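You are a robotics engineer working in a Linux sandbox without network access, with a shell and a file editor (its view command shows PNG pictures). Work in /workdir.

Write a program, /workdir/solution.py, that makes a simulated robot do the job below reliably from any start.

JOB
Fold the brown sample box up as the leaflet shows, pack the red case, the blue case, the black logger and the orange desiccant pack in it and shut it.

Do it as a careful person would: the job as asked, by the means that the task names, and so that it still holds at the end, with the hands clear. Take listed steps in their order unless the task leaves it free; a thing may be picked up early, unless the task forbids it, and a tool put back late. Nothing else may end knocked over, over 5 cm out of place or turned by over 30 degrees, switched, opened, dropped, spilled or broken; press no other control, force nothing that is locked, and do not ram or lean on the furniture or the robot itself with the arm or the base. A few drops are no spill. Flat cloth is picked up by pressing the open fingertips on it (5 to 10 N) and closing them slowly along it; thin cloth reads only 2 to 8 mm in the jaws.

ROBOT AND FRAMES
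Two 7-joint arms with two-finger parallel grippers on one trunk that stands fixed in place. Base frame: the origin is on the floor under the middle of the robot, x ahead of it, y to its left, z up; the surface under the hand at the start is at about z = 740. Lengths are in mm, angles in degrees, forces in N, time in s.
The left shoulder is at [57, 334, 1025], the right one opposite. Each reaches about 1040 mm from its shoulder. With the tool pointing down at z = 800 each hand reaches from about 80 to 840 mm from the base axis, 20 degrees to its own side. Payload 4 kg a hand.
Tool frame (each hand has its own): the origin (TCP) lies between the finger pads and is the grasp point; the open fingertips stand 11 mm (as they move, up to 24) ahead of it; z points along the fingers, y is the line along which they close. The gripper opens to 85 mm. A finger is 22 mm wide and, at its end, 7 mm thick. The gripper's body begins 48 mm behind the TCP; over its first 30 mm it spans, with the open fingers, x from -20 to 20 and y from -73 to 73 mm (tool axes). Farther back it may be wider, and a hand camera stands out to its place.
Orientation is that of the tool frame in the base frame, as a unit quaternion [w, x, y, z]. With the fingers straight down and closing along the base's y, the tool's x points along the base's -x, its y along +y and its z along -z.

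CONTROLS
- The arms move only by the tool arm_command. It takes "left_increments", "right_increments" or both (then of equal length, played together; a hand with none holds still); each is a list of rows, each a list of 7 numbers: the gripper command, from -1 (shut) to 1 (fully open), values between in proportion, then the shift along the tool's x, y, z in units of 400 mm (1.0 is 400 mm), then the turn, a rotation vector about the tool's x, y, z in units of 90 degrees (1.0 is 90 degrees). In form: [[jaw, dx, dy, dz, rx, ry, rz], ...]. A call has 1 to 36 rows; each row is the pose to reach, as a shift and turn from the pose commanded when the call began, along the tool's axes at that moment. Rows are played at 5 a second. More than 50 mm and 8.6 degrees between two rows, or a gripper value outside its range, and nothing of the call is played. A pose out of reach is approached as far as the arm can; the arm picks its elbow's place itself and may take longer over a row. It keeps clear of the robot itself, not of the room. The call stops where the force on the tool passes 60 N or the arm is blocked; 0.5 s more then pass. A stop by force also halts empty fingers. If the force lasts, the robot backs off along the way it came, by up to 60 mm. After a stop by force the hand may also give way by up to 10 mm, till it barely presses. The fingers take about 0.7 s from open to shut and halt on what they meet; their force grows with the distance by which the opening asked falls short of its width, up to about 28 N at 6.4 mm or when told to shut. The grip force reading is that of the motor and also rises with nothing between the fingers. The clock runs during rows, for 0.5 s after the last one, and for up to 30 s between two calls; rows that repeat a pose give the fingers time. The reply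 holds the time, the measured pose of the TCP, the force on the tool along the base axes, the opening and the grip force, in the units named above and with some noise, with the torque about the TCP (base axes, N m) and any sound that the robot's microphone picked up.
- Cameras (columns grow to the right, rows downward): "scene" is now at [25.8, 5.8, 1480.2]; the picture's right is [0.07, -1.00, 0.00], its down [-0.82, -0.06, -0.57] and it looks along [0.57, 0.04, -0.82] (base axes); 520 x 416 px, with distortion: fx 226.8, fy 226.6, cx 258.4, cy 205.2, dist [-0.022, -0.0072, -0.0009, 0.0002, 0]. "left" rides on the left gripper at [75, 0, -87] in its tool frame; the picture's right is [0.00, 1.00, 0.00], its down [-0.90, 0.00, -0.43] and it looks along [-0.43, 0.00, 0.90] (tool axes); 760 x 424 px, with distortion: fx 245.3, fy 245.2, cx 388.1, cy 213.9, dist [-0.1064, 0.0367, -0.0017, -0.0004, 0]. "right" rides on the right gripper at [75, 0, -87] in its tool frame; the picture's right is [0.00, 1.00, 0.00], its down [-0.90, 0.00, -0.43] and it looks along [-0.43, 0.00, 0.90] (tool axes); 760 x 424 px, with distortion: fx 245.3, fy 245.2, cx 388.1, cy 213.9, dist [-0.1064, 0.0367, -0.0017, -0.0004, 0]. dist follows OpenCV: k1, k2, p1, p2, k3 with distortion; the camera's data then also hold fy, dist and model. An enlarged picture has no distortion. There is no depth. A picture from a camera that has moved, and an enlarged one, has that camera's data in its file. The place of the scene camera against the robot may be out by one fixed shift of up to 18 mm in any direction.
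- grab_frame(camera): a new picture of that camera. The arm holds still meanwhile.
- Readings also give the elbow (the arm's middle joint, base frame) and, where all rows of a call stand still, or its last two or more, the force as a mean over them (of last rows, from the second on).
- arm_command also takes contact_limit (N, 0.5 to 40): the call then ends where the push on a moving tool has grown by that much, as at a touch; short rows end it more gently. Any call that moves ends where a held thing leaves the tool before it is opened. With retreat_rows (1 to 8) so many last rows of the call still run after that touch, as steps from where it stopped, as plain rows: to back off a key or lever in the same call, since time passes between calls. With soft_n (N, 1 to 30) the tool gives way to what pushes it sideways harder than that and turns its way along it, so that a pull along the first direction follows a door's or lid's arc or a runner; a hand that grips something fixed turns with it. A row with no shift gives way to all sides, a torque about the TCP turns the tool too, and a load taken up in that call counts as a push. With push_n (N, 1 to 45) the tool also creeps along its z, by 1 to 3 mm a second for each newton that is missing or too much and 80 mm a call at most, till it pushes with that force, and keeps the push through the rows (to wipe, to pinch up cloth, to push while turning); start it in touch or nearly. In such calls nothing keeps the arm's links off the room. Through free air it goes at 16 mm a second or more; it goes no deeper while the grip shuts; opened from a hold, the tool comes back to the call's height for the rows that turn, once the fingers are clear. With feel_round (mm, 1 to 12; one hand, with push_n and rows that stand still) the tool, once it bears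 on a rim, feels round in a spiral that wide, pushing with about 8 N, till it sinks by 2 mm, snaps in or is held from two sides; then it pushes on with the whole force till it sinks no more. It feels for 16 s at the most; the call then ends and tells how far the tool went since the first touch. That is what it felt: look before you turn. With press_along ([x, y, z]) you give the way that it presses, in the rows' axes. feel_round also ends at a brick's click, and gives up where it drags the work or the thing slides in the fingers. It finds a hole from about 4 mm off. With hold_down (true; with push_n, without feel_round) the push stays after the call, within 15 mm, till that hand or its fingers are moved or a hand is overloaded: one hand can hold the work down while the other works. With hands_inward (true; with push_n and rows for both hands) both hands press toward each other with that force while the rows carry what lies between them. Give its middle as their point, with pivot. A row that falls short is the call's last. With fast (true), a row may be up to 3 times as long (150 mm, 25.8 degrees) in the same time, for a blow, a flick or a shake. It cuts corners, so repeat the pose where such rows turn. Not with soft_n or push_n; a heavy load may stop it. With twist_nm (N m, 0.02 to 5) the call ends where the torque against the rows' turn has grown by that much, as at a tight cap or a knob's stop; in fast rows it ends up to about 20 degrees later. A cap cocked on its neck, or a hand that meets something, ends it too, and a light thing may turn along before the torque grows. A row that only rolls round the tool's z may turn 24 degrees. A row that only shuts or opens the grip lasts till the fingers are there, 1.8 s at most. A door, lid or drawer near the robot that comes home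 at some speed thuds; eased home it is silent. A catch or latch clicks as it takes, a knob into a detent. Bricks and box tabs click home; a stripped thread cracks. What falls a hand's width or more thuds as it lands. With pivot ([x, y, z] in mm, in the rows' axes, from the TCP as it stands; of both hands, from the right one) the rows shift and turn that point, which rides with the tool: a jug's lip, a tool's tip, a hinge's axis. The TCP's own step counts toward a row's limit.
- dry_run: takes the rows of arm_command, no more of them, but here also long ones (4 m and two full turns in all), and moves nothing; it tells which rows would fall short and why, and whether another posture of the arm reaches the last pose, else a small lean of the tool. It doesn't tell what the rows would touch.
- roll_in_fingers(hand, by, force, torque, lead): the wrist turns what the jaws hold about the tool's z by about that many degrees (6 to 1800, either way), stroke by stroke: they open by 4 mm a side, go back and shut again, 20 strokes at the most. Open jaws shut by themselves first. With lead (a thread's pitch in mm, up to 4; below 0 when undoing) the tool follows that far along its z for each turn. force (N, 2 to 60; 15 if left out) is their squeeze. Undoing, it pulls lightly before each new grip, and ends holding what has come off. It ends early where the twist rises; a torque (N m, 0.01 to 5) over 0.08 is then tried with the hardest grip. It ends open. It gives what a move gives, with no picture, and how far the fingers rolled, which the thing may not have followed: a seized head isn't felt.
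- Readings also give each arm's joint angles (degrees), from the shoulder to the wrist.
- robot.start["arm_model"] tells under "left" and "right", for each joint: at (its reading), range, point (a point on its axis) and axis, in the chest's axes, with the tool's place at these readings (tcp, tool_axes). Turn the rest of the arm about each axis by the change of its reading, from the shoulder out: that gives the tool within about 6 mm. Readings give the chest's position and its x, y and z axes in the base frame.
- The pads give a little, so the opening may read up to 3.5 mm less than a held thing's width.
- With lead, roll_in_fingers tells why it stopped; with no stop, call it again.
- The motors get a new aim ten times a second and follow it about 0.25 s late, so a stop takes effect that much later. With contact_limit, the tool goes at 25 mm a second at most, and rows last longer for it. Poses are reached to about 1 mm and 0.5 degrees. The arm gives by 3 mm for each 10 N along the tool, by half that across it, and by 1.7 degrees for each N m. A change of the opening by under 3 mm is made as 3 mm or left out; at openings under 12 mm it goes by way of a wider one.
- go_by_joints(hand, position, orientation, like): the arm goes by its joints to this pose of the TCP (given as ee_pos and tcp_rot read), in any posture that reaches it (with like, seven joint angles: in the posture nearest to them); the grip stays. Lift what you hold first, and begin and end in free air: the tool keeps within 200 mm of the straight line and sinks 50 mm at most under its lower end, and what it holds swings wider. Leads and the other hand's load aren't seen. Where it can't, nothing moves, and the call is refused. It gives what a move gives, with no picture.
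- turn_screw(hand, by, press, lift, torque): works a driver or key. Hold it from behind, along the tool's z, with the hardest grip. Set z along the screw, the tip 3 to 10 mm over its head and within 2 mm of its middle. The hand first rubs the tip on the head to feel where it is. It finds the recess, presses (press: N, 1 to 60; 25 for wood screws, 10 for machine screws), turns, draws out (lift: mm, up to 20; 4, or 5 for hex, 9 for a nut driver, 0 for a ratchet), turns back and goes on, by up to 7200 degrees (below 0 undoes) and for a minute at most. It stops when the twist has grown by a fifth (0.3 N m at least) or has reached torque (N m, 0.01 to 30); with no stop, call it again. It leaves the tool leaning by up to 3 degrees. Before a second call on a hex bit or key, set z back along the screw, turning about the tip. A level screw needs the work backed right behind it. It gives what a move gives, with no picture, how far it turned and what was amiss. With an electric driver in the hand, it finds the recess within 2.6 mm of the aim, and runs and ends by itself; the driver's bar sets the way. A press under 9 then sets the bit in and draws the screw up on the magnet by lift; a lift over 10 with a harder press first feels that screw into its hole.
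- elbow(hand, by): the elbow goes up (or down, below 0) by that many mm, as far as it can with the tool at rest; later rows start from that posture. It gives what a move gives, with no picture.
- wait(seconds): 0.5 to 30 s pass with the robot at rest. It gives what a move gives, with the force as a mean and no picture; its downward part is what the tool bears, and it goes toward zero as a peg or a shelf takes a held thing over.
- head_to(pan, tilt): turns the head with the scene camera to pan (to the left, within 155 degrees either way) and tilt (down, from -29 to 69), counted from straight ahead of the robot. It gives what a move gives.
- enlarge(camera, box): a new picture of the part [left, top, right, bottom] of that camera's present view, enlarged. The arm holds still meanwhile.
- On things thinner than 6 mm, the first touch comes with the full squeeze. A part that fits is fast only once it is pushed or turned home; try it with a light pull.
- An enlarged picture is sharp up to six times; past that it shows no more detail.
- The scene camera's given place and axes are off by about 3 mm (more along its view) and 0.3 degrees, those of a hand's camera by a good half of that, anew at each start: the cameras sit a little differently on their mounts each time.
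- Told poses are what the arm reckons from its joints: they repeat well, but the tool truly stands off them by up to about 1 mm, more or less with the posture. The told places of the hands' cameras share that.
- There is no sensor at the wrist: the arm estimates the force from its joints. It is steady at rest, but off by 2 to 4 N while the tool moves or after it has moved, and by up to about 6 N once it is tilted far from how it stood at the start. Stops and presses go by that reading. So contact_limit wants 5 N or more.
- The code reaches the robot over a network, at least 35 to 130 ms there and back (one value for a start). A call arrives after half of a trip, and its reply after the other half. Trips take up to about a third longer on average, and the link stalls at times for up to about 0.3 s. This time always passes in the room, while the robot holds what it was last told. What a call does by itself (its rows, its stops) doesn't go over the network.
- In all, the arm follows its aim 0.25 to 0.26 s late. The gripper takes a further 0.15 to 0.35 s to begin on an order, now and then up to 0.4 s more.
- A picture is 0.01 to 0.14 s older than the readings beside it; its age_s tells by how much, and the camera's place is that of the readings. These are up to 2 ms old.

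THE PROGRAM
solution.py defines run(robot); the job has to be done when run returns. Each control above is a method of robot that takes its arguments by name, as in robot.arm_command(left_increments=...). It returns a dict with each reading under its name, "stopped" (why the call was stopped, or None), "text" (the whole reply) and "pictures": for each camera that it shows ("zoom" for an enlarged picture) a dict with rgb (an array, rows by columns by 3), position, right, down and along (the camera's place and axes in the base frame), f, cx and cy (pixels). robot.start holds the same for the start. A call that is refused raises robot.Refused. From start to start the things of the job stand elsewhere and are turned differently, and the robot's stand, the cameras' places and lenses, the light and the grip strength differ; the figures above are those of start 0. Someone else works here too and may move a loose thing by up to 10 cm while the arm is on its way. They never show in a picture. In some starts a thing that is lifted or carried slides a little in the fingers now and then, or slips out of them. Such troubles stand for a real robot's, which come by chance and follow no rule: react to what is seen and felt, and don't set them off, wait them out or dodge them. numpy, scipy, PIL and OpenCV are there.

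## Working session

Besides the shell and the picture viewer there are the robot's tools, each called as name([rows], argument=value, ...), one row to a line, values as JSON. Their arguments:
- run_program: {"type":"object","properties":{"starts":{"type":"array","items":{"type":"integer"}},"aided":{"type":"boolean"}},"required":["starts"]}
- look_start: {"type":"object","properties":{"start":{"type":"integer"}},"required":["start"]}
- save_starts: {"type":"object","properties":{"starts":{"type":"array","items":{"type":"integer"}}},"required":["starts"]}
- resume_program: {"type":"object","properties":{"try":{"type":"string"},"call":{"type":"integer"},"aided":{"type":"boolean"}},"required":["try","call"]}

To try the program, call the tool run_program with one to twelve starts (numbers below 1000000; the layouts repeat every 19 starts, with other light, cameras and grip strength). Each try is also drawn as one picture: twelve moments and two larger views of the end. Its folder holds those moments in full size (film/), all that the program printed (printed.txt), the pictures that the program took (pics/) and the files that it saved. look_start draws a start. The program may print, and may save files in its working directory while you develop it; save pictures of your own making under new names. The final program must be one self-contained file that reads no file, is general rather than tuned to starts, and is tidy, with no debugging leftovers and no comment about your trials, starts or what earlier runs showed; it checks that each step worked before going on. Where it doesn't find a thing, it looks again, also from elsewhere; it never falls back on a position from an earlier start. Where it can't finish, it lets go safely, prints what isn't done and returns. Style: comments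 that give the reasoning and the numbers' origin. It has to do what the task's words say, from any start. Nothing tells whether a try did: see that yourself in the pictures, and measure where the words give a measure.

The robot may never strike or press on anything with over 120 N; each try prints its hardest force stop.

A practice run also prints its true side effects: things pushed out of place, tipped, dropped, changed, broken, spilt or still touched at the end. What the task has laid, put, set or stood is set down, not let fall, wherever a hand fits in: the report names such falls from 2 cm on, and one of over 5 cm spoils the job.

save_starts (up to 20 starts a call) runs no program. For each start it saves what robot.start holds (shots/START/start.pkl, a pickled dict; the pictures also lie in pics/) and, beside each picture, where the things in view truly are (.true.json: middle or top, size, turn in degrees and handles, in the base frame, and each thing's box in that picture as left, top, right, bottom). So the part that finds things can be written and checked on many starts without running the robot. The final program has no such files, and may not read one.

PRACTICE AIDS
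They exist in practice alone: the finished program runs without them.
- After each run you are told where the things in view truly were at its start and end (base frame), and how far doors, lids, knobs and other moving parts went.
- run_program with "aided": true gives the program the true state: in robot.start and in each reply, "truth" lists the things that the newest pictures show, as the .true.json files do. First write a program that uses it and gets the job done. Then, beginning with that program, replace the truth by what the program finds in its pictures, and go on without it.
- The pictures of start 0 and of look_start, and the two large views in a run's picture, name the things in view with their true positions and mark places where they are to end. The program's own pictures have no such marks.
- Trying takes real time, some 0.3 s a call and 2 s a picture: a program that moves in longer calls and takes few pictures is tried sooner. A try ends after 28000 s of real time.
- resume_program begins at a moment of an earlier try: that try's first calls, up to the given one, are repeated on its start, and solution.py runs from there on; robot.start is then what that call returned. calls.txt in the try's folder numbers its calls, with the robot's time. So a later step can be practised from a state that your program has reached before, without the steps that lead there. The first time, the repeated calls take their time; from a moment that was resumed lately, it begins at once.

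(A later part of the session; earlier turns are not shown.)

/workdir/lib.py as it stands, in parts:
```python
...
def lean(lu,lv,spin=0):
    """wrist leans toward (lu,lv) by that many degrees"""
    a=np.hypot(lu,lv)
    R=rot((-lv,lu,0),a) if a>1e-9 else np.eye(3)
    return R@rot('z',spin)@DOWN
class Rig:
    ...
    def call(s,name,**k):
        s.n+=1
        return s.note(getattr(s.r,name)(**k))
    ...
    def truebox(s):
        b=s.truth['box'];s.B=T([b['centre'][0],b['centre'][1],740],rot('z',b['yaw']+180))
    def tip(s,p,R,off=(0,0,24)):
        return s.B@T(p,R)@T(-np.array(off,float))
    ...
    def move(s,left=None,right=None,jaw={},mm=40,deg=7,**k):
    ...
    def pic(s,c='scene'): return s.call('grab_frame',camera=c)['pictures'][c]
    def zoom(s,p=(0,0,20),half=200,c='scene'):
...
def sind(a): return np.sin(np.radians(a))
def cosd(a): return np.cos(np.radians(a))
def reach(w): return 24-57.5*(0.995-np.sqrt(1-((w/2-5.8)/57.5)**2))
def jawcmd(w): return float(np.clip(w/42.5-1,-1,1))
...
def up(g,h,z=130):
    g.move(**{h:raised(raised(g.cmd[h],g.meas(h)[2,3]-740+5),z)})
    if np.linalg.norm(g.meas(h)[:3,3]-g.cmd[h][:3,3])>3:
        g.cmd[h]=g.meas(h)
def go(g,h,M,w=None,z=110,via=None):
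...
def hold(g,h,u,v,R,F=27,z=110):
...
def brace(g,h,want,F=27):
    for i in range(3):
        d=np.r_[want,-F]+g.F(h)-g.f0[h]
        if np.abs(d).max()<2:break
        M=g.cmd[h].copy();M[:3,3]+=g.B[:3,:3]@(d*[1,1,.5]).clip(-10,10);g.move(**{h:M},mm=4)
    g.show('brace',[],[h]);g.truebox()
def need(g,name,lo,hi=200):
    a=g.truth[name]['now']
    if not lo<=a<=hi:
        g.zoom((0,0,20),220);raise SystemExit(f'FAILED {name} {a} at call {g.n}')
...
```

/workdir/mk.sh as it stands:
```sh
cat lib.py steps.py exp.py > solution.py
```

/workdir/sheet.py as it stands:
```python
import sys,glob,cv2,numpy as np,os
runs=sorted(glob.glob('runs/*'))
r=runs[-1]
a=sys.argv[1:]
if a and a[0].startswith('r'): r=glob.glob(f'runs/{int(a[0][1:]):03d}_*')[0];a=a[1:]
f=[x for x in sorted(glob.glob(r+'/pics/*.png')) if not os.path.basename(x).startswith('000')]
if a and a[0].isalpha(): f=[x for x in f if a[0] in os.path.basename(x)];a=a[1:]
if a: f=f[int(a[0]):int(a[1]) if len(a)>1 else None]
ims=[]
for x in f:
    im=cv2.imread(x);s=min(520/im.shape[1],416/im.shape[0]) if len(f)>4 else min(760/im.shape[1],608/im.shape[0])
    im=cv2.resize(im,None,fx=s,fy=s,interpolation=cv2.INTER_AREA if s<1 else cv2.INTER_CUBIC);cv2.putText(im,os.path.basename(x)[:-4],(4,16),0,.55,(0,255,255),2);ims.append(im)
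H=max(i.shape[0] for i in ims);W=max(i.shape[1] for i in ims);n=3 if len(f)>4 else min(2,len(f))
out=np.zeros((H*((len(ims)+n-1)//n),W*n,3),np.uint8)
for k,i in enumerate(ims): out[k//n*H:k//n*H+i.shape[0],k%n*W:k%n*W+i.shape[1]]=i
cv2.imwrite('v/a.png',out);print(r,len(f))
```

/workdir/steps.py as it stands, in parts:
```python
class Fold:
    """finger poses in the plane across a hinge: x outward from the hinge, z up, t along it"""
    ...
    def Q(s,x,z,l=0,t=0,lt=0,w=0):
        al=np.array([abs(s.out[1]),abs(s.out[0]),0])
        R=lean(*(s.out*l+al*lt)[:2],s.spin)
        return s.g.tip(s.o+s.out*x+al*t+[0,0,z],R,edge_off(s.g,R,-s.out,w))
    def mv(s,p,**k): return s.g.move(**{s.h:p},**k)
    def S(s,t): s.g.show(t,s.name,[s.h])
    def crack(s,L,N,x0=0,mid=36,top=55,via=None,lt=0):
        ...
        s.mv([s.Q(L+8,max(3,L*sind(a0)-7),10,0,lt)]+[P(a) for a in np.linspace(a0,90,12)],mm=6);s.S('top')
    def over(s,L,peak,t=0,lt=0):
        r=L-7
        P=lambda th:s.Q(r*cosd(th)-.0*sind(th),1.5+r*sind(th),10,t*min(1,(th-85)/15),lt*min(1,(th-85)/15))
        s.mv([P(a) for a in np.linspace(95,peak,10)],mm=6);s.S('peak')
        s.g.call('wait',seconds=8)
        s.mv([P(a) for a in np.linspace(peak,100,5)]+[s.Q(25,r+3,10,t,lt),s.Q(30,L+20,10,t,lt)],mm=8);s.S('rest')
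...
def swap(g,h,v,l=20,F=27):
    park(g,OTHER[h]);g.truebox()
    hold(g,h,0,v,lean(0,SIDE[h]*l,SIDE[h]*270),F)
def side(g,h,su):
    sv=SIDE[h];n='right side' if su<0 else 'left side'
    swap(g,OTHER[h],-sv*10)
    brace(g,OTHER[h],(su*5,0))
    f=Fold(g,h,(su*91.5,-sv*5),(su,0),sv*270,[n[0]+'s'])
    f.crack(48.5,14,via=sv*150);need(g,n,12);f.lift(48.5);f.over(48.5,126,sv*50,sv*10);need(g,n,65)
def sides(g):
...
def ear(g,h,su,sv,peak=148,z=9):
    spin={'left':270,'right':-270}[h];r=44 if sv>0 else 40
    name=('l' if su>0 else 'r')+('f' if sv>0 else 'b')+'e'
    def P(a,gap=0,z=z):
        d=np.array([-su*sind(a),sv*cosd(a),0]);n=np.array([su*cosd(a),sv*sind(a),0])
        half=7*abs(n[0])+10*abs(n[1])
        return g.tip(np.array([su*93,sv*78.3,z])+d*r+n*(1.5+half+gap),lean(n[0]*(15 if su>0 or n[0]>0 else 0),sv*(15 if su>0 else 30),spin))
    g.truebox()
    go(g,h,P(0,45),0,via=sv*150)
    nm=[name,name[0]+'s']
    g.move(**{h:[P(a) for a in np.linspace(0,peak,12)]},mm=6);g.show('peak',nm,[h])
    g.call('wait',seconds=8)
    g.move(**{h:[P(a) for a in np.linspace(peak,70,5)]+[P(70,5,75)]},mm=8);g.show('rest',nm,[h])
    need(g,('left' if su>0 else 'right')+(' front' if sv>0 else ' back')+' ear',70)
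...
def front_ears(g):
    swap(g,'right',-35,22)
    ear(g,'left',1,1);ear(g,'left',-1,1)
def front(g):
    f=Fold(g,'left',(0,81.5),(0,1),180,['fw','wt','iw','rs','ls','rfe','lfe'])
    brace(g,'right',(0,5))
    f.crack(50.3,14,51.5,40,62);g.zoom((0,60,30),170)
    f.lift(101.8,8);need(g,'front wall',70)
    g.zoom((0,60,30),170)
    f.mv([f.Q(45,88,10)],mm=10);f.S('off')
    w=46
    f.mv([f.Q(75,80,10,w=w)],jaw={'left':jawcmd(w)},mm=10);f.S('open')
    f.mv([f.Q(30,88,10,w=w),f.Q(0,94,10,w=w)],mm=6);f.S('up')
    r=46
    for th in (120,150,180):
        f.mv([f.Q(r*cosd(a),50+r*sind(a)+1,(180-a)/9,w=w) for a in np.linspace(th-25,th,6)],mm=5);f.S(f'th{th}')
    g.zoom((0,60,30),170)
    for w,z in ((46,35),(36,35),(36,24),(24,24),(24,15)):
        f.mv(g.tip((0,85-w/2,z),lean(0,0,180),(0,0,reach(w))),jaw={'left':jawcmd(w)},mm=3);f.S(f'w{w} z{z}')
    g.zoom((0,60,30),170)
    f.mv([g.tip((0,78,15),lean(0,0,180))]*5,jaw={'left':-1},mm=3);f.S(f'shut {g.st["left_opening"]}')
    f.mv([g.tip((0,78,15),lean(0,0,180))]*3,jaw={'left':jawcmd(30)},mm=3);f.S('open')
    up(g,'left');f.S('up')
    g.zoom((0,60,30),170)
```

View /workdir/v/b.png

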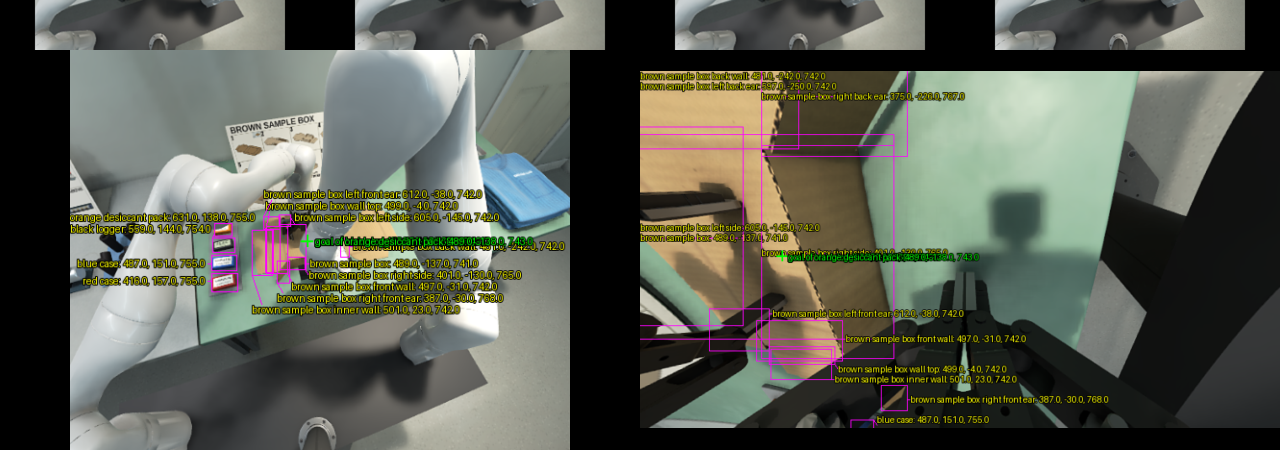

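```bash
cd /workdir && cat > exp.py <<'E'
def run(robot):
    g=Rig(robot);g.pic();g.truebox()
    g.jaw['left']=jawcmd(22)
    g.cmd['right']=g.cmd['right'].copy();g.cmd['right'][2,3]-=12
    f=Fold(g,'left',(0,81.5),(0,1),180,['fw','wt','iw','rs','ls','rfe','lfe'])
    def G(phi,l,d=22,dx=0,r=55):
        return g.tip((0,81.5+r*cosd(phi)+d*sind(l)+dx,1.5+r*sind(phi)+d*cosd(l)),lean(0,l,180))
    try:
        f.mv([G(0,30,60,30),G(0,30,22,30)],jaw={'left':jawcmd(40)},mm=10);f.S('out')
        f.mv([G(0,30)],mm=6);f.S('in');g.zoom((0,90,30),150)
        f.mv([G(0,30)]*2,jaw={'left':-1},mm=6);f.S(f'shut {g.st["left_opening"]}')
        for a0,a1 in ((0,30),(30,60),(60,90)):
            f.mv([G(a,30-a/3) for a in np.linspace(a0,a1,6)[1:]],mm=6);f.S(f'phi{a1}')
        g.zoom((0,90,30),150)
        for l in (-15,-30):
            f.mv([G(90,l)],mm=6,deg=3);f.S(f'l{l}')
        g.zoom((0,90,30),150)
        f.mv([G(90,-30)]*2,jaw={'left':jawcmd(30)},mm=6);f.S('open')
        f.mv([G(90,-30,60),G(90,0,80,20)],mm=10);f.S('off')
        g.zoom((0,90,30),150)
    except SystemExit as e: print(e)
E
sh mk.sh
```

```text
(no output)
```

resume_program(try="024_start18", call=97, aided=true)

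```text
start 18: the program ran to its end; ended at 278 s after 16 calls; force stops 0; side effects: box is still touched; box inner is still touched; picture: runs/025_start18/film.png
truly, at the start (base frame, mm): brown sample box middle [479.0, -130.0, 741.0], turned 176.0 degrees; red case middle [416.0, 157.0, 755.0], turned -92.0 degrees; brown sample box inside top [479.0, -132.0, 743.0], turned 176.0 degrees; blue case middle [487.0, 151.0, 755.0], turned -99.0 degrees; black logger middle [559.0, 144.0, 754.0], turned -93.0 degrees; orange desiccant pack middle [631.0, 138.0, 755.0], turned -97.0 degrees; brown sample box back wall middle [471.0, -236.0, 741.0], turned to -0.0 degrees (shut 90.0, open 0.0); brown sample box left back ear middle [586.0, -244.0, 741.0], turned to 0.0 degrees (shut 90.0, open 0.0); goods board middle [523.0, 148.0, 743.0], turned -95.0 degrees; brown sample box left side middle [594.0, -139.0, 741.0], turned to 0.0 degrees (shut 90.0, open 0.0); brown sample box lid middle [463.0, -336.0, 741.0], turned to 0.0 degrees (shut 90.0, open 0.0); brown sample box right back ear middle [356.0, -226.0, 741.0], turned to 0.0 degrees (shut 90.0, open 0.0); manifold y valve middle [582.0, 429.0, 785.0], turned 90.0 degrees; brown sample box left lid wing middle [568.0, -347.0, 741.0], turned to 0.0 degrees (shut 90.0, open 0.0); brown sample box right side middle [363.0, -122.0, 741.0], turned to 0.0 degrees (shut 90.0, open 0.0); brown sample box front wall middle [487.0, -25.0, 741.0], turned to -0.0 degrees (shut 90.0, open 0.0)
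truly, at the end (base frame, mm): brown sample box middle [471.0, -127.0, 741.0], turned 175.0 degrees; red case middle [416.0, 157.0, 755.0], turned -92.0 degrees; brown sample box inside top [471.0, -128.0, 743.0], turned 175.0 degrees; blue case middle [487.0, 151.0, 755.0], turned -99.0 degrees; black logger middle [559.0, 144.0, 754.0], turned -93.0 degrees; orange desiccant pack middle [631.0, 138.0, 755.0], turned -97.0 degrees; brown sample box inner wall middle [479.0, -45.0, 818.0], turned to 24.6 degrees (shut 90.0, open 0.0); brown sample box wall top middle [479.0, -38.0, 792.0], turned to 2.9 degrees (shut 90.0, open 0.0); brown sample box back wall middle [461.0, -232.0, 742.0], turned to 0.5 degrees (shut 90.0, open 0.0); brown sample box front wall middle [479.0, -42.0, 765.0], turned to 81.3 degrees (shut 90.0, open 0.0); brown sample box left back ear middle [542.0, -215.0, 775.0], turned to 83.3 degrees (shut 90.0, open 0.0); brown sample box right back ear middle [383.0, -201.0, 776.0], turned to 80.6 degrees (shut 90.0, open 0.0); brown sample box left front ear middle [555.0, -54.0, 776.0], turned to 85.1 degrees (shut 90.0, open 0.0); brown sample box right front ear middle [400.0, -39.0, 777.0], turned to 84.7 degrees (shut 90.0, open 0.0); brown sample box left side middle [573.0, -136.0, 763.0], turned to 62.1 degrees (shut 90.0, open 0.0); brown sample box right side middle [368.0, -117.0, 762.0], turned to 59.4 degrees (shut 90.0, open 0.0)
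truly, parts that move: brown sample box back wall turns from 90 (shut) to 0 (open) degrees: -0 at the start, -0 to 1.3 on the way, 0.5 at the end; brown sample box left back ear turns from 90 (shut) to 0 (open) degrees: 0 at the start, 0 to 141.6 on the way, 83.3 at the end; brown sample box left side turns from 90 (shut) to 0 (open) degrees: 0 at the start, 0 to 123 on the way, 62.1 at the end; brown sample box lid turns from 90 (shut) to 0 (open) degrees: 0 at the start, -0.2 to 0 on the way, -0.2 at the end; brown sample box right back ear turns from 90 (shut) to 0 (open) degrees: 0 at the start, 0 to 137.2 on the way, 80.6 at the end; brown sample box left lid wing turns from 90 (shut) to 0 (open) degrees: 0 at the start, 0 to 0.1 on the way, 0.1 at the end; brown sample box right side turns from 90 (shut) to 0 (open) degrees: 0 at the start, 0 to 124.9 on the way, 59.4 at the end; brown sample box front wall turns from 90 (shut) to 0 (open) degrees: -0 at the start, -0.2 to 93.7 on the way, 81.3 at the end
2 out: L[ -0.8 177.5  20.7] e[-0.6 -0.   0.2] F[ 0.4 -1.8  0.6] | fw=-0 iw=28 ls=62 rfe=82 rs=59 wt=0
3 in: L[ -0.4 148.   20.7] e[-0.2  0.5  0.2] F[-0.6 -1.3  0.1] | fw=1 iw=32 lfe=83 ls=62 rfe=82 rs=59 wt=2
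6 shut 2.9: L[ -0.3 146.1  21.5] e[-0.2 -1.3  0.9] F[-0.1 -4.1  1.1] | fw=3 iw=49 lfe=83 ls=62 rfe=82 rs=59 wt=8
7 phi30: L[ -0.8 136.5  48.3] e[-0.7 -0.2 -1.3] F[ 0.2 -4.  -3. ] | fw=32 iw=33 lfe=83 ls=62 rfe=82 rs=59 wt=5
8 phi60: L[ -0.6 113.5  70.3] e[-0.5  0.6 -0.4] F[-0.9 -0.2 -5.2] | fw=61 iw=19 lfe=83 ls=62 rfe=82 rs=59 wt=-0
9 phi90: L[-0.5 83.6 78. ] e[-0.4  1.9 -0.5] F[-2.6  1.5 -5.4] | fw=90 iw=3 lfe=90 ls=62 rfe=90 rs=59 wt=-3
11 l-15: L[-0.6 77.1 77.2] e[-0.5  1.2 -0.5] F[-0.3  0.1 -5.9] | fw=92 iw=13 lfe=94 ls=62 rfe=94 rs=59 wt=-1
   ! 12 ['left hand out of reach, approached as far as the arm can: row 5 (row 5: the arm would meet the other arm; short by 4.0 mm and 4.0 degrees)']
12 l-30: L[-0.6 72.5 75.1] e[0. 0. 0.] F[-0.9  0.1 -5.6] | fw=94 iw=19 lfe=98 ls=62 rfe=98 rs=59 wt=1
   ! 14 ['left hand out of reach, approached as far as the arm can: row 1 (row 1: the arm would meet the other arm; short by 4.0 mm and 5.0 degrees)', 'the left wrist leant on something, up to 8 N']
14 open: L[ 1.  73.9 77.4] e[0. 0. 0.] F[-1.4  2.8 -1.4] | fw=82 iw=24 lfe=85 ls=62 rfe=85 rs=59 wt=2
   ! 15 ['left hand out of reach, approached as far as the arm can: row 1 (row 1: the arm would meet the other arm; short by 7.0 mm and 1.0 degrees)']
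15 off: L[ 1.4 72.8 79.1] e[0. 0. 0.] F[-1.5  3.7 -1.2] | fw=81 iw=25 lfe=85 ls=62 rfe=85 rs=59 wt=3
```

```bash
cd /workdir && sed -n 104,110p runs/025*/calls.txt; cat > exp.py <<'E'
def run(robot):
    g=Rig(robot);g.pic();g.truebox()
    f=Fold(g,'left',(0,81.5),(0,1),180,['fw','wt','iw','rs','ls','rfe','lfe'])
    def G(phi,l,d=22,dx=0,r=55):
        return g.tip((0,81.5+r*cosd(phi)+d*sind(l)+dx,1.5+r*sind(phi)+d*cosd(l)),lean(0,l,180))
    try:
        g.move(right=g.tip((0,-35,30),lean(0,-22,-270)))
        hold(g,'right',0,-35,lean(0,-36,-270),z=40)
        f.mv([G(90,0)]*2,jaw={'left':jawcmd(30)},mm=6);f.S('open')
        w=46
        f.mv([G(90,0,62),f.Q(40,116,10,w=30),f.Q(50,90,10,w=w)],mm=10);f.S('off')
        f.mv([f.Q(30,90,10,w=w),f.Q(0,94,10,w=w)],jaw={'left':jawcmd(w)},mm=6);f.S('up')
        r=42
        for th in (110,130,150,170,185):
            f.mv([f.Q(r*cosd(a),53+r*sind(a),max(0,(180-a)/9),w=w) for a in np.linspace(th-15,th,4)],mm=5);f.S(f'th{th}')
            if th in (150,185):g.zoom((0,70,30),130)
        for w,z in ((46,35),(36,35),(36,24),(24,24),(24,15)):
            f.mv(g.tip((0,85-w/2,z),lean(0,0,180),(0,0,reach(w))),jaw={'left':jawcmd(w)},mm=3);f.S(f'w{w} z{z}')
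        g.zoom((0,70,30),130)
        f.mv([g.tip((0,78,15),lean(0,0,180))]*5,jaw={'left':-1},mm=3);f.S(f'shut {g.st["left_opening"]}')
        f.mv([g.tip((0,78,15),lean(0,0,180))]*3,jaw={'left':jawcmd(30)},mm=3);f.S('open')
        up(g,'left');f.S('up')
        g.zoom((0,70,30),130)
    except SystemExit as e: print(e)
E
sh mk.sh
```

```text
104 266.9 s arm_command
105 269.4 s arm_command
106 272.0 s arm_command
107 272.1 s enlarge
108 273.7 s arm_command
109 275.3 s arm_command
110 275.4 s enlarge
```

resume_program(try="025_start18", call=106, aided=true)

```text
start 18: the program ran to its end; ended at 303 s after 26 calls; force stops 0; side effects: box is still touched; picture: runs/026_start18/film.png
truly, at the start (base frame, mm): brown sample box middle [479.0, -130.0, 741.0], turned 176.0 degrees; red case middle [416.0, 157.0, 755.0], turned -92.0 degrees; brown sample box inside top [479.0, -132.0, 743.0], turned 176.0 degrees; blue case middle [487.0, 151.0, 755.0], turned -99.0 degrees; black logger middle [559.0, 144.0, 754.0], turned -93.0 degrees; orange desiccant pack middle [631.0, 138.0, 755.0], turned -97.0 degrees; brown sample box back wall middle [471.0, -236.0, 741.0], turned to -0.0 degrees (shut 90.0, open 0.0); brown sample box left back ear middle [586.0, -244.0, 741.0], turned to 0.0 degrees (shut 90.0, open 0.0); goods board middle [523.0, 148.0, 743.0], turned -95.0 degrees; brown sample box left side middle [594.0, -139.0, 741.0], turned to 0.0 degrees (shut 90.0, open 0.0); brown sample box lid middle [463.0, -336.0, 741.0], turned to 0.0 degrees (shut 90.0, open 0.0); brown sample box right back ear middle [356.0, -226.0, 741.0], turned to 0.0 degrees (shut 90.0, open 0.0); manifold y valve middle [582.0, 429.0, 785.0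], turned 90.0 degrees; brown sample box left lid wing middle [568.0, -347.0, 741.0], turned to 0.0 degrees (shut 90.0, open 0.0); brown sample box right side middle [363.0, -122.0, 741.0], turned to 0.0 degrees (shut 90.0, open 0.0); brown sample box front wall middle [487.0, -25.0, 741.0], turned to -0.0 degrees (shut 90.0, open 0.0)
truly, at the end (base frame, mm): brown sample box middle [470.0, -152.0, 741.0], turned 175.0 degrees; red case middle [416.0, 157.0, 755.0], turned -92.0 degrees; brown sample box inside top [470.0, -154.0, 743.0], turned 175.0 degrees; blue case middle [487.0, 151.0, 755.0], turned -99.0 degrees; black logger middle [559.0, 144.0, 754.0], turned -93.0 degrees; orange desiccant pack middle [631.0, 138.0, 755.0], turned -97.0 degrees; brown sample box back wall middle [461.0, -257.0, 741.0], turned to 0.2 degrees (shut 90.0, open 0.0); brown sample box inner wall middle [481.0, -19.0, 799.0], turned to 21.0 degrees (shut 90.0, open 0.0); brown sample box left back ear middle [542.0, -240.0, 775.0], turned to 83.2 degrees (shut 90.0, open 0.0); brown sample box right back ear middle [382.0, -227.0, 776.0], turned to 80.5 degrees (shut 90.0, open 0.0); brown sample box wall top middle [480.0, -32.0, 776.0], turned to 1.2 degrees (shut 90.0, open 0.0); brown sample box left side middle [572.0, -161.0, 763.0], turned to 62.0 degrees (shut 90.0, open 0.0); brown sample box right side middle [366.0, -143.0, 762.0], turned to 58.9 degrees (shut 90.0, open 0.0); brown sample box front wall middle [478.0, -53.0, 757.0], turned to 41.3 degrees (shut 90.0, open 0.0); brown sample box left front ear middle [554.0, -77.0, 776.0], turned to 83.0 degrees (shut 90.0, open 0.0); brown sample box right front ear middle [398.0, -63.0, 777.0], turned to 81.5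 degrees (shut 90.0, open 0.0)
truly, parts that move: brown sample box back wall turns from 90 (shut) to 0 (open) degrees: -0 at the start, -0 to 2.5 on the way, 0.2 at the end; brown sample box left back ear turns from 90 (shut) to 0 (open) degrees: 0 at the start, 0 to 83.4 on the way, 83.2 at the end; brown sample box left side turns from 90 (shut) to 0 (open) degrees: 0 at the start, 0 to 62 on the way, 62 at the end; brown sample box lid turns from 90 (shut) to 0 (open) degrees: 0 at the start, 0 to 0 on the way, 0 at the end; brown sample box right back ear turns from 90 (shut) to 0 (open) degrees: 0 at the start, 0 to 80.7 on the way, 80.5 at the end; brown sample box left lid wing turns from 90 (shut) to 0 (open) degrees: 0 at the start, 0 to 0 on the way, 0 at the end; brown sample box right side turns from 90 (shut) to 0 (open) degrees: 0 at the start, 0 to 58.9 on the way, 58.9 at the end; brown sample box front wall turns from 90 (shut) to 0 (open) degrees: -0 at the start, -0 to 90 on the way, 41.3 at the end
5 hold: R[  0.2 -33.    9.8] e[ 0.2  1.8 13.7] F[-1.9 -2.3 32. ] | 
6 open: L[ 0.5 80.  79.4] e[ 0.5 -1.4  0.9] F[-1.4 -0.5  1.3] | fw=72 iw=24 lfe=83 ls=62 rfe=82 rs=59 wt=3
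7 off: L[  0.4 159.2  82.1] e[ 0.4 -1.2 -0.4] F[ 1.4 -1.5  1.1] | fw=43 iw=21 lfe=83 ls=62 rfe=82 rs=59 wt=1
8 up: L[  0.8 109.1  86.8] e[ 0.8 -1.4  0.3] F[ 1.6 -1.9 -2.1] | fw=43 iw=21 lfe=83 ls=62 rfe=82 rs=59 wt=1
9 th110: L[ 0.6 94.8 86.4] e[ 0.5 -1.6  0.3] F[ 1.1 -0.9  0.9] | fw=43 iw=21 lfe=83 ls=62 rfe=82 rs=59 wt=1
10 th130: L[ 0.5 82.3 80.5] e[ 0.4 -1.7  0.6] F[ 1.7 -0.9 -0.8] | fw=43 iw=21 lfe=83 ls=62 rfe=82 rs=59 wt=1
11 th150: L[ 1.  72.6 70.2] e[ 0.9 -2.1  0.2] F[ 0.7 -1.9  1. ] | fw=43 iw=21 lfe=83 ls=62 rfe=82 rs=59 wt=1
14 th170: L[ 0.5 68.4 57.9] e[ 0.4 -1.5  0.5] F[-0.2 -0.3  0.7] | fw=43 iw=21 lfe=83 ls=62 rfe=82 rs=59 wt=1
15 th185: L[ 0.5 67.5 47.1] e[ 0.4 -2.   0.1] F[-0.9 -0.6  0.8] | fw=43 iw=21 lfe=83 ls=62 rfe=82 rs=59 wt=1
17 w46 z35: L[ 1.  59.7 33.6] e[ 0.9 -2.1  0.9] F[ 1.8 -1.8  1.5] | fw=43 iw=21 lfe=83 ls=62 rfe=82 rs=59 wt=1
18 w36 z35: L[ 0.8 64.7 34.8] e[ 0.7 -2.1  0.8] F[ 0.4 -3.8 -0.4] | fw=43 iw=21 lfe=83 ls=62 rfe=82 rs=59 wt=1
19 w36 z24: L[ 0.2 65.1 23.8] e[ 0.1 -1.7  0.8] F[-0.9 -0.9  1. ] | fw=43 iw=21 lfe=83 ls=62 rfe=82 rs=59 wt=1
20 w24 z24: L[ 0.6 70.6 24.6] e[ 0.5 -2.2  0.6] F[ 0.5 -3.5  0.4] | fw=43 iw=21 lfe=83 ls=62 rfe=82 rs=59 wt=1
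21 w24 z15: L[ 1.  70.8 15.3] e[ 0.9 -2.   0.3] F[ 0.5 -1.  -1.5] | fw=43 iw=21 lfe=83 ls=62 rfe=82 rs=59 wt=1
23 shut 0.0: L[ 1.2 75.6 15.9] e[ 1.  -2.2  0.9] F[-0.9 -0.5  0.4] | fw=43 iw=21 lfe=83 ls=62 rfe=82 rs=59 wt=1
24 open: L[ 0.7 75.7 15.5] e[ 0.7 -2.2  0.5] F[ 0.5 -2.1  0.7] | fw=41 iw=21 lfe=83 ls=62 rfe=82 rs=59 wt=1
25 up: L[  0.1  77.3 107.1] e[ 0.  -0.5  1.1] F[-0.2 -2.9 -0.2] | fw=41 iw=21 lfe=83 ls=62 rfe=82 rs=59 wt=1
```

```bash
cd /workdir && cat > exp.py <<'E'
def run(robot):
    g=Rig(robot);g.pic();g.truebox()
    g.jaw['left']=jawcmd(22)
    f=Fold(g,'left',(0,81.5),(0,1),180,['fw','wt','iw','rs','ls','rfe','lfe'])
    def G(phi,l,d=22,dx=0,r=55):
        return g.tip((0,81.5+r*cosd(phi)+d*sind(l)+dx,1.5+r*sind(phi)+d*cosd(l)),lean(0,l,180))
    try:
        g.move(right=g.tip((0,-35,30),lean(0,-22,-270)))
        hold(g,'right',0,-35,lean(0,-36,-270),z=40)
        f.mv([G(0,30,60,30),G(0,30,22,30)],jaw={'left':jawcmd(40)},mm=10)
        f.mv([G(0,30)],mm=6)
        f.mv([G(0,30)]*2,jaw={'left':-1},mm=6);f.S(f'shut {g.st["left_opening"]}')
        f.mv([G(a,30-a/3) for a in np.linspace(0,90,16)[1:]],mm=6);f.S(f'phi90')
        g.call('wait',seconds=6)
        f.mv([G(a,25) for a in (75,60)],mm=6);f.S(f'phi60')
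        f.mv([G(60,25)]*2,jaw={'left':jawcmd(30)},mm=6);f.S('open')
        w=46
        f.mv([G(60,25,72),G(60,10,72,50)],mm=10);f.S('off');g.truebox()
        f.mv([f.Q(75,62,10,w=w)],jaw={'left':jawcmd(w)},mm=10);f.S('down')
        f.mv([f.Q(88*cosd(a),88*sind(a),10,w=w) for a in np.linspace(50,90,6)],mm=6);f.S('up')
        r=38
        for th in (110,130,150,170,185):
            f.mv([f.Q(r*cosd(a),53+r*sind(a),max(0,(180-a)/9),w=w) for a in np.linspace(th-15,th,4)],mm=5);f.S(f'th{th}')
            if th in (150,185):g.zoom((0,70,30),130)
        for w,z in ((46,35),(36,35),(36,24),(24,24),(24,15)):
            f.mv(g.tip((0,85-w/2,z),lean(0,0,180),(0,0,reach(w))),jaw={'left':jawcmd(w)},mm=3);f.S(f'w{w} z{z}')
        g.zoom((0,70,30),130)
        f.mv([g.tip((0,78,15),lean(0,0,180))]*5,jaw={'left':-1},mm=3);f.S(f'shut {g.st["left_opening"]}')
        f.mv([g.tip((0,78,15),lean(0,0,180))]*3,jaw={'left':jawcmd(30)},mm=3);f.S('open')
        up(g,'left');f.S('up')
        g.zoom((0,70,30),130)
    except SystemExit as e: print(e)
E
sh mk.sh
```

```text
(no output)
```

resume_program(try="024_start18", call=97, aided=true)

```text
start 18: the program ran to its end; ended at 320 s after 34 calls; force stops 0; side effects: box is still touched; picture: runs/027_start18/film.png
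truly, at the start (base frame, mm): brown sample box middle [479.0, -130.0, 741.0], turned 176.0 degrees; red case middle [416.0, 157.0, 755.0], turned -92.0 degrees; brown sample box inside top [479.0, -132.0, 743.0], turned 176.0 degrees; blue case middle [487.0, 151.0, 755.0], turned -99.0 degrees; black logger middle [559.0, 144.0, 754.0], turned -93.0 degrees; orange desiccant pack middle [631.0, 138.0, 755.0], turned -97.0 degrees; brown sample box back wall middle [471.0, -236.0, 741.0], turned to -0.0 degrees (shut 90.0, open 0.0); brown sample box left back ear middle [586.0, -244.0, 741.0], turned to 0.0 degrees (shut 90.0, open 0.0); goods board middle [523.0, 148.0, 743.0], turned -95.0 degrees; brown sample box left side middle [594.0, -139.0, 741.0], turned to 0.0 degrees (shut 90.0, open 0.0); brown sample box lid middle [463.0, -336.0, 741.0], turned to 0.0 degrees (shut 90.0, open 0.0); brown sample box right back ear middle [356.0, -226.0, 741.0], turned to 0.0 degrees (shut 90.0, open 0.0); manifold y valve middle [582.0, 429.0, 785.0], turned 90.0 degrees; brown sample box left lid wing middle [568.0, -347.0, 741.0], turned to 0.0 degrees (shut 90.0, open 0.0); brown sample box right side middle [363.0, -122.0, 741.0], turned to 0.0 degrees (shut 90.0, open 0.0); brown sample box front wall middle [487.0, -25.0, 741.0], turned to -0.0 degrees (shut 90.0, open 0.0)
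truly, at the end (base frame, mm): brown sample box middle [470.0, -127.0, 741.0], turned 175.0 degrees; red case middle [416.0, 157.0, 755.0], turned -92.0 degrees; brown sample box inside top [470.0, -129.0, 743.0], turned 175.0 degrees; blue case middle [487.0, 151.0, 755.0], turned -99.0 degrees; black logger middle [559.0, 144.0, 754.0], turned -93.0 degrees; orange desiccant pack middle [631.0, 138.0, 755.0], turned -97.0 degrees; brown sample box back wall middle [461.0, -233.0, 742.0], turned to 0.1 degrees (shut 90.0, open 0.0); brown sample box inner wall middle [480.0, -20.0, 811.0], turned to 40.1 degrees (shut 90.0, open 0.0); brown sample box left back ear middle [537.0, -215.0, 773.0], turned to 83.3 degrees (shut 90.0, open 0.0); brown sample box right back ear middle [388.0, -203.0, 773.0], turned to 80.6 degrees (shut 90.0, open 0.0); brown sample box wall top middle [480.0, -18.0, 785.0], turned to 1.2 degrees (shut 90.0, open 0.0); brown sample box left side middle [570.0, -136.0, 764.0], turned to 69.6 degrees (shut 90.0, open 0.0); brown sample box front wall middle [479.0, -33.0, 762.0], turned to 57.2 degrees (shut 90.0, open 0.0); brown sample box right side middle [371.0, -118.0, 764.0], turned to 69.7 degrees (shut 90.0, open 0.0); brown sample box right front ear middle [405.0, -39.0, 774.0], turned to 81.6 degrees (shut 90.0, open 0.0); brown sample box left front ear middle [550.0, -52.0, 774.0], turned to 83.1 degrees (shut 90.0, open 0.0)
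truly, parts that move: brown sample box back wall turns from 90 (shut) to 0 (open) degrees: -0 at the start, -0 to 1.7 on the way, 0.1 at the end; brown sample box left back ear turns from 90 (shut) to 0 (open) degrees: 0 at the start, 0 to 83.4 on the way, 83.3 at the end; brown sample box left side turns from 90 (shut) to 0 (open) degrees: 0 at the start, 0 to 69.6 on the way, 69.6 at the end; brown sample box lid turns from 90 (shut) to 0 (open) degrees: 0 at the start, 0 to 0 on the way, 0 at the end; brown sample box right back ear turns from 90 (shut) to 0 (open) degrees: 0 at the start, 0 to 80.7 on the way, 80.6 at the end; brown sample box left lid wing turns from 90 (shut) to 0 (open) degrees: 0 at the start, 0 to 0 on the way, 0 at the end; brown sample box right side turns from 90 (shut) to 0 (open) degrees: 0 at the start, 0 to 69.7 on the way, 69.7 at the end; brown sample box front wall turns from 90 (shut) to 0 (open) degrees: -0 at the start, -0 to 101.7 on the way, 57.2 at the end
5 hold: R[  0.1 -34.3   8.5] e[ 0.1  0.5 12.4] F[-5.4 -6.2 31.3] | 
8 shut 2.9: L[ -0.4 145.8  21.3] e[-0.4 -1.6  0.7] F[ 1.5 -4.   2.8] | fw=3 iw=48 lfe=83 ls=62 rfe=81 rs=59 wt=8
9 phi90: L[-0.3 84.1 78.1] e[-0.2  2.4 -0.4] F[ 0.1  1.4 -7.8] | fw=88 iw=5 lfe=88 ls=62 rfe=88 rs=59 wt=-3
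11 phi60: L[  0.3 116.8  69.3] e[ 0.3 -1.5  0.3] F[ 1.7 -5.4 -8.1] | fw=61 iw=5 lfe=83 ls=62 rfe=82 rs=59 wt=-2
12 open: L[ -0.4 118.5  69.2] e[-0.4  0.2  0.2] F[-1.8 -1.5  1.5] | fw=51 iw=9 lfe=83 ls=62 rfe=82 rs=59 wt=-1
13 off: L[ -0.3 171.1 121.2] e[-0.3 -0.4  1.1] F[ 0.6 -1.6  0.2] | fw=49 iw=10 lfe=83 ls=62 rfe=82 rs=59 wt=0
14 down: L[ -0.6 185.9  54.8] e[-0.6  0.2  0.3] F[-1.7 -1.5  0.3] | fw=49 iw=10 ls=62 rfe=82 rs=59 wt=0
15 up: L[ -0.7 110.8  79.8] e[-0.6  0.1 -0.6] F[ 1.1 -2.1 -0.6] | fw=84 iw=19 lfe=86 ls=62 rfe=87 rs=59 wt=3
16 th110: L[-0.1 98.4 83.1] e[0.  0.4 0.8] F[0.2 0.4 1.6] | fw=88 iw=23 lfe=92 ls=62 rfe=92 rs=60 wt=5
17 th130: L[ 0.1 87.2 77.8] e[0.1 0.5 0.9] F[ 1.3 -0.5  5.3] | fw=94 iw=27 lfe=102 ls=62 rfe=102 rs=60 wt=6
18 th150: L[ 0.2 78.  69.9] e[ 0.3 -0.4  2. ] F[ 0.6 -0.3  3.9] | fw=99 iw=34 lfe=113 ls=63 rfe=113 rs=63 wt=9
21 th170: L[ 0.2 72.2 62.1] e[ 0.1 -1.6  5.4] F[-1.9 -2.   8.9] | fw=101 iw=45 lfe=124 ls=65 rfe=124 rs=65 wt=13
22 th185: L[ 0.2 66.9 57.8] e[ 0.1 -6.1 10.5] F[-1.6 -5.  15.8] | fw=102 iw=51 lfe=128 ls=66 rfe=128 rs=66 wt=14
24 w46 z35: L[ 0.  59.9 37. ] e[-0.  -2.   4.3] F[-0.2 -1.9  7.3] | fw=100 iw=54 lfe=124 ls=67 rfe=124 rs=67 wt=13
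25 w36 z35: L[-0.1 65.7 37. ] e[-0.1 -1.2  3. ] F[ 0.5 -2.9  6.1] | fw=98 iw=48 lfe=114 ls=67 rfe=114 rs=67 wt=10
26 w36 z24: L[ 0.2 65.8 32.4] e[ 0.2 -1.3  9.4] F[-1.6 -0.3 15.5] | fw=97 iw=55 lfe=115 ls=68 rfe=115 rs=68 wt=10
27 w24 z24: L[ 0.1 70.5 32.4] e[ 0.1 -2.5  8.4] F[-2.8 -1.9 13.8] | fw=91 iw=62 lfe=107 ls=68 rfe=107 rs=68 wt=10
28 w24 z15: L[ 0.7 68.4 28.7] e[ 0.5 -4.6 13.7] F[-4.  -3.1 22.1] | fw=93 iw=63 lfe=112 ls=69 rfe=111 rs=69 wt=9
30 shut 42.4: L[ 0.5 71.5 27.9] e[ 0.4 -6.3 12.9] F[-1.9 -6.4 19.1] | fw=88 iw=70 lfe=107 ls=70 rfe=107 rs=70 wt=9
31 open: L[ 0.4 72.1 28.6] e[ 0.3 -5.7 13.6] F[ 2.5 -2.3  1.2] | fw=88 iw=71 lfe=106 ls=70 rfe=106 rs=70 wt=7
   ! 32 ['stopped in row 3 (left hand): the held thing left the tool; ']
33 up: L[  0.1  77.9 105.8] e[ 0.  -0.1 -0.2] F[ 1.4 -3.   0.2] | fw=57 iw=40 lfe=83 ls=70 rfe=82 rs=70 wt=1
```

```bash
cd /workdir && python sheet.py zoom && python -c "
import cv2
im=cv2.imread('v/a.png');cv2.imwrite('v/a.png',cv2.resize(im,None,fx=.7,fy=.7,interpolation=cv2.INTER_AREA))"
```

```text
runs/027_start18 5
```

View /workdir/v/a.png

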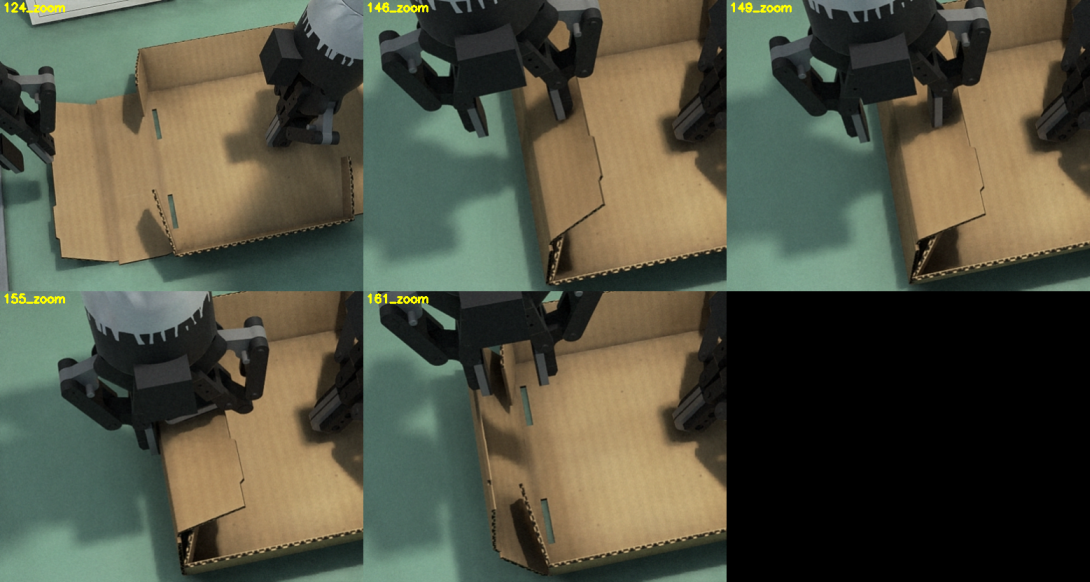

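```bash
cd /workdir && python - <<'E'
s=open('steps.py').read()
a=s.index('    def over(');b=s.index("SIDE={")
s=s[:a]+'''    def over(s,L,peak,t=0,lt=0,deep=0):
        r=L-6
        P=lambda th,dz=0:s.Q(r*cosd(th)+dz*.15,1.5+r*sind(th)-dz,10,t*min(1,(th-85)/15),lt*min(1,(th-85)/15))
        s.mv([P(a) for a in np.linspace(95,peak,10)],mm=6);s.S('peak')
        for dz in deep:
            s.mv([P(peak,dz)],mm=3);s.S(f'dz{dz}')
        s.g.call('wait',seconds=8)
        s.mv([P(a) for a in np.linspace(peak,100,5)]+[s.Q(25,r+3,10,t,lt),s.Q(30,L+20,10,t,lt)],mm=8);s.S('rest')
'''+s[b:]
s=s.replace("[n[0]+'s'])","[n[0]+'s',n[0]+'fe',n[0]+'be'])").replace("f.over(48.5,126,sv*50,sv*10)","f.over(48.5,146,sv*50,sv*10,(5,10))")
s=s.replace("go(g,h,P(0,45),0,via=sv*150)","go(g,h,P(-15,40),0,via=sv*150)").replace("np.linspace(0,peak,12)]},mm=6)","np.linspace(-15,peak,12)]},mm=6)")
s=s.replace("swap(g,'right',-35,22)","swap(g,'right',-35,36)")
a=s.index('def front(g)')
s=s[:a]+'''def front(g):
    f=Fold(g,'left',(0,81.5),(0,1),180,['fw','wt','iw','rs','ls','rfe','lfe'])
    def G(phi,l,d=22,dx=0,r=55):
        return g.tip((0,81.5+r*cosd(phi)+d*sind(l)+dx,1.5+r*sind(phi)+d*cosd(l)),lean(0,l,180))
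    brace(g,'right',(0,5))
    f.crack(50.3,14,51.5,40,62);need(g,'inner wall',12)
    f.mv([G(0,30,60,30),G(0,30,22,30)],jaw={'left':jawcmd(40)},mm=10)
    f.mv([G(0,30)],mm=6)
    f.mv([G(0,30)]*2,jaw={'left':-1},mm=6);f.S(f'shut {g.st["left_opening"]}')
    f.mv([G(a,30-a/3) for a in np.linspace(0,90,16)[1:]],mm=6);f.S(f'phi90')
    g.call('wait',seconds=6)
    f.mv([G(a,25) for a in (75,60)],mm=6)
    f.mv([G(60,25)]*2,jaw={'left':jawcmd(30)},mm=6)
    f.mv([G(60,25,72),G(60,10,72,50)],mm=10);f.S('off');g.truebox()
def roll(g):
    f=Fold(g,'left',(0,81.5),(0,1),180,['fw','wt','iw','rs','ls','rfe','lfe'])
    w=46
    f.mv([f.Q(75,62,10,w=w)],jaw={'left':jawcmd(w)},mm=10)
    f.mv([f.Q(88*cosd(a),88*sind(a),10,w=w) for a in np.linspace(50,90,6)],mm=6);f.S('up')
    r=38
    for th in (110,130,150,170,185,200):
        f.mv([f.Q(r*cosd(a),53+r*sind(a),max(0,(180-a)/9),w=w) for a in np.linspace(th-15,th,4)],mm=5);f.S(f'th{th}')
    g.zoom((0,70,30),130)
'''
open('steps.py','w').write(s)
E
cat > exp.py <<'E'
def run(robot):
    g=Rig(robot);g.truebox()
    g.call('head_to',pan=-18,tilt=58);g.pic()
    try:
      for step in (sides,back_ears,front_ears,front,roll):
        print('=====',step.__name__,g.n);step(g)
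        if step in(sides,front_ears):g.zoom((0,0,20),220)
    except SystemExit as e: print(e)
    print(g.n)
E
sh mk.sh
```

```text
(no output)
```

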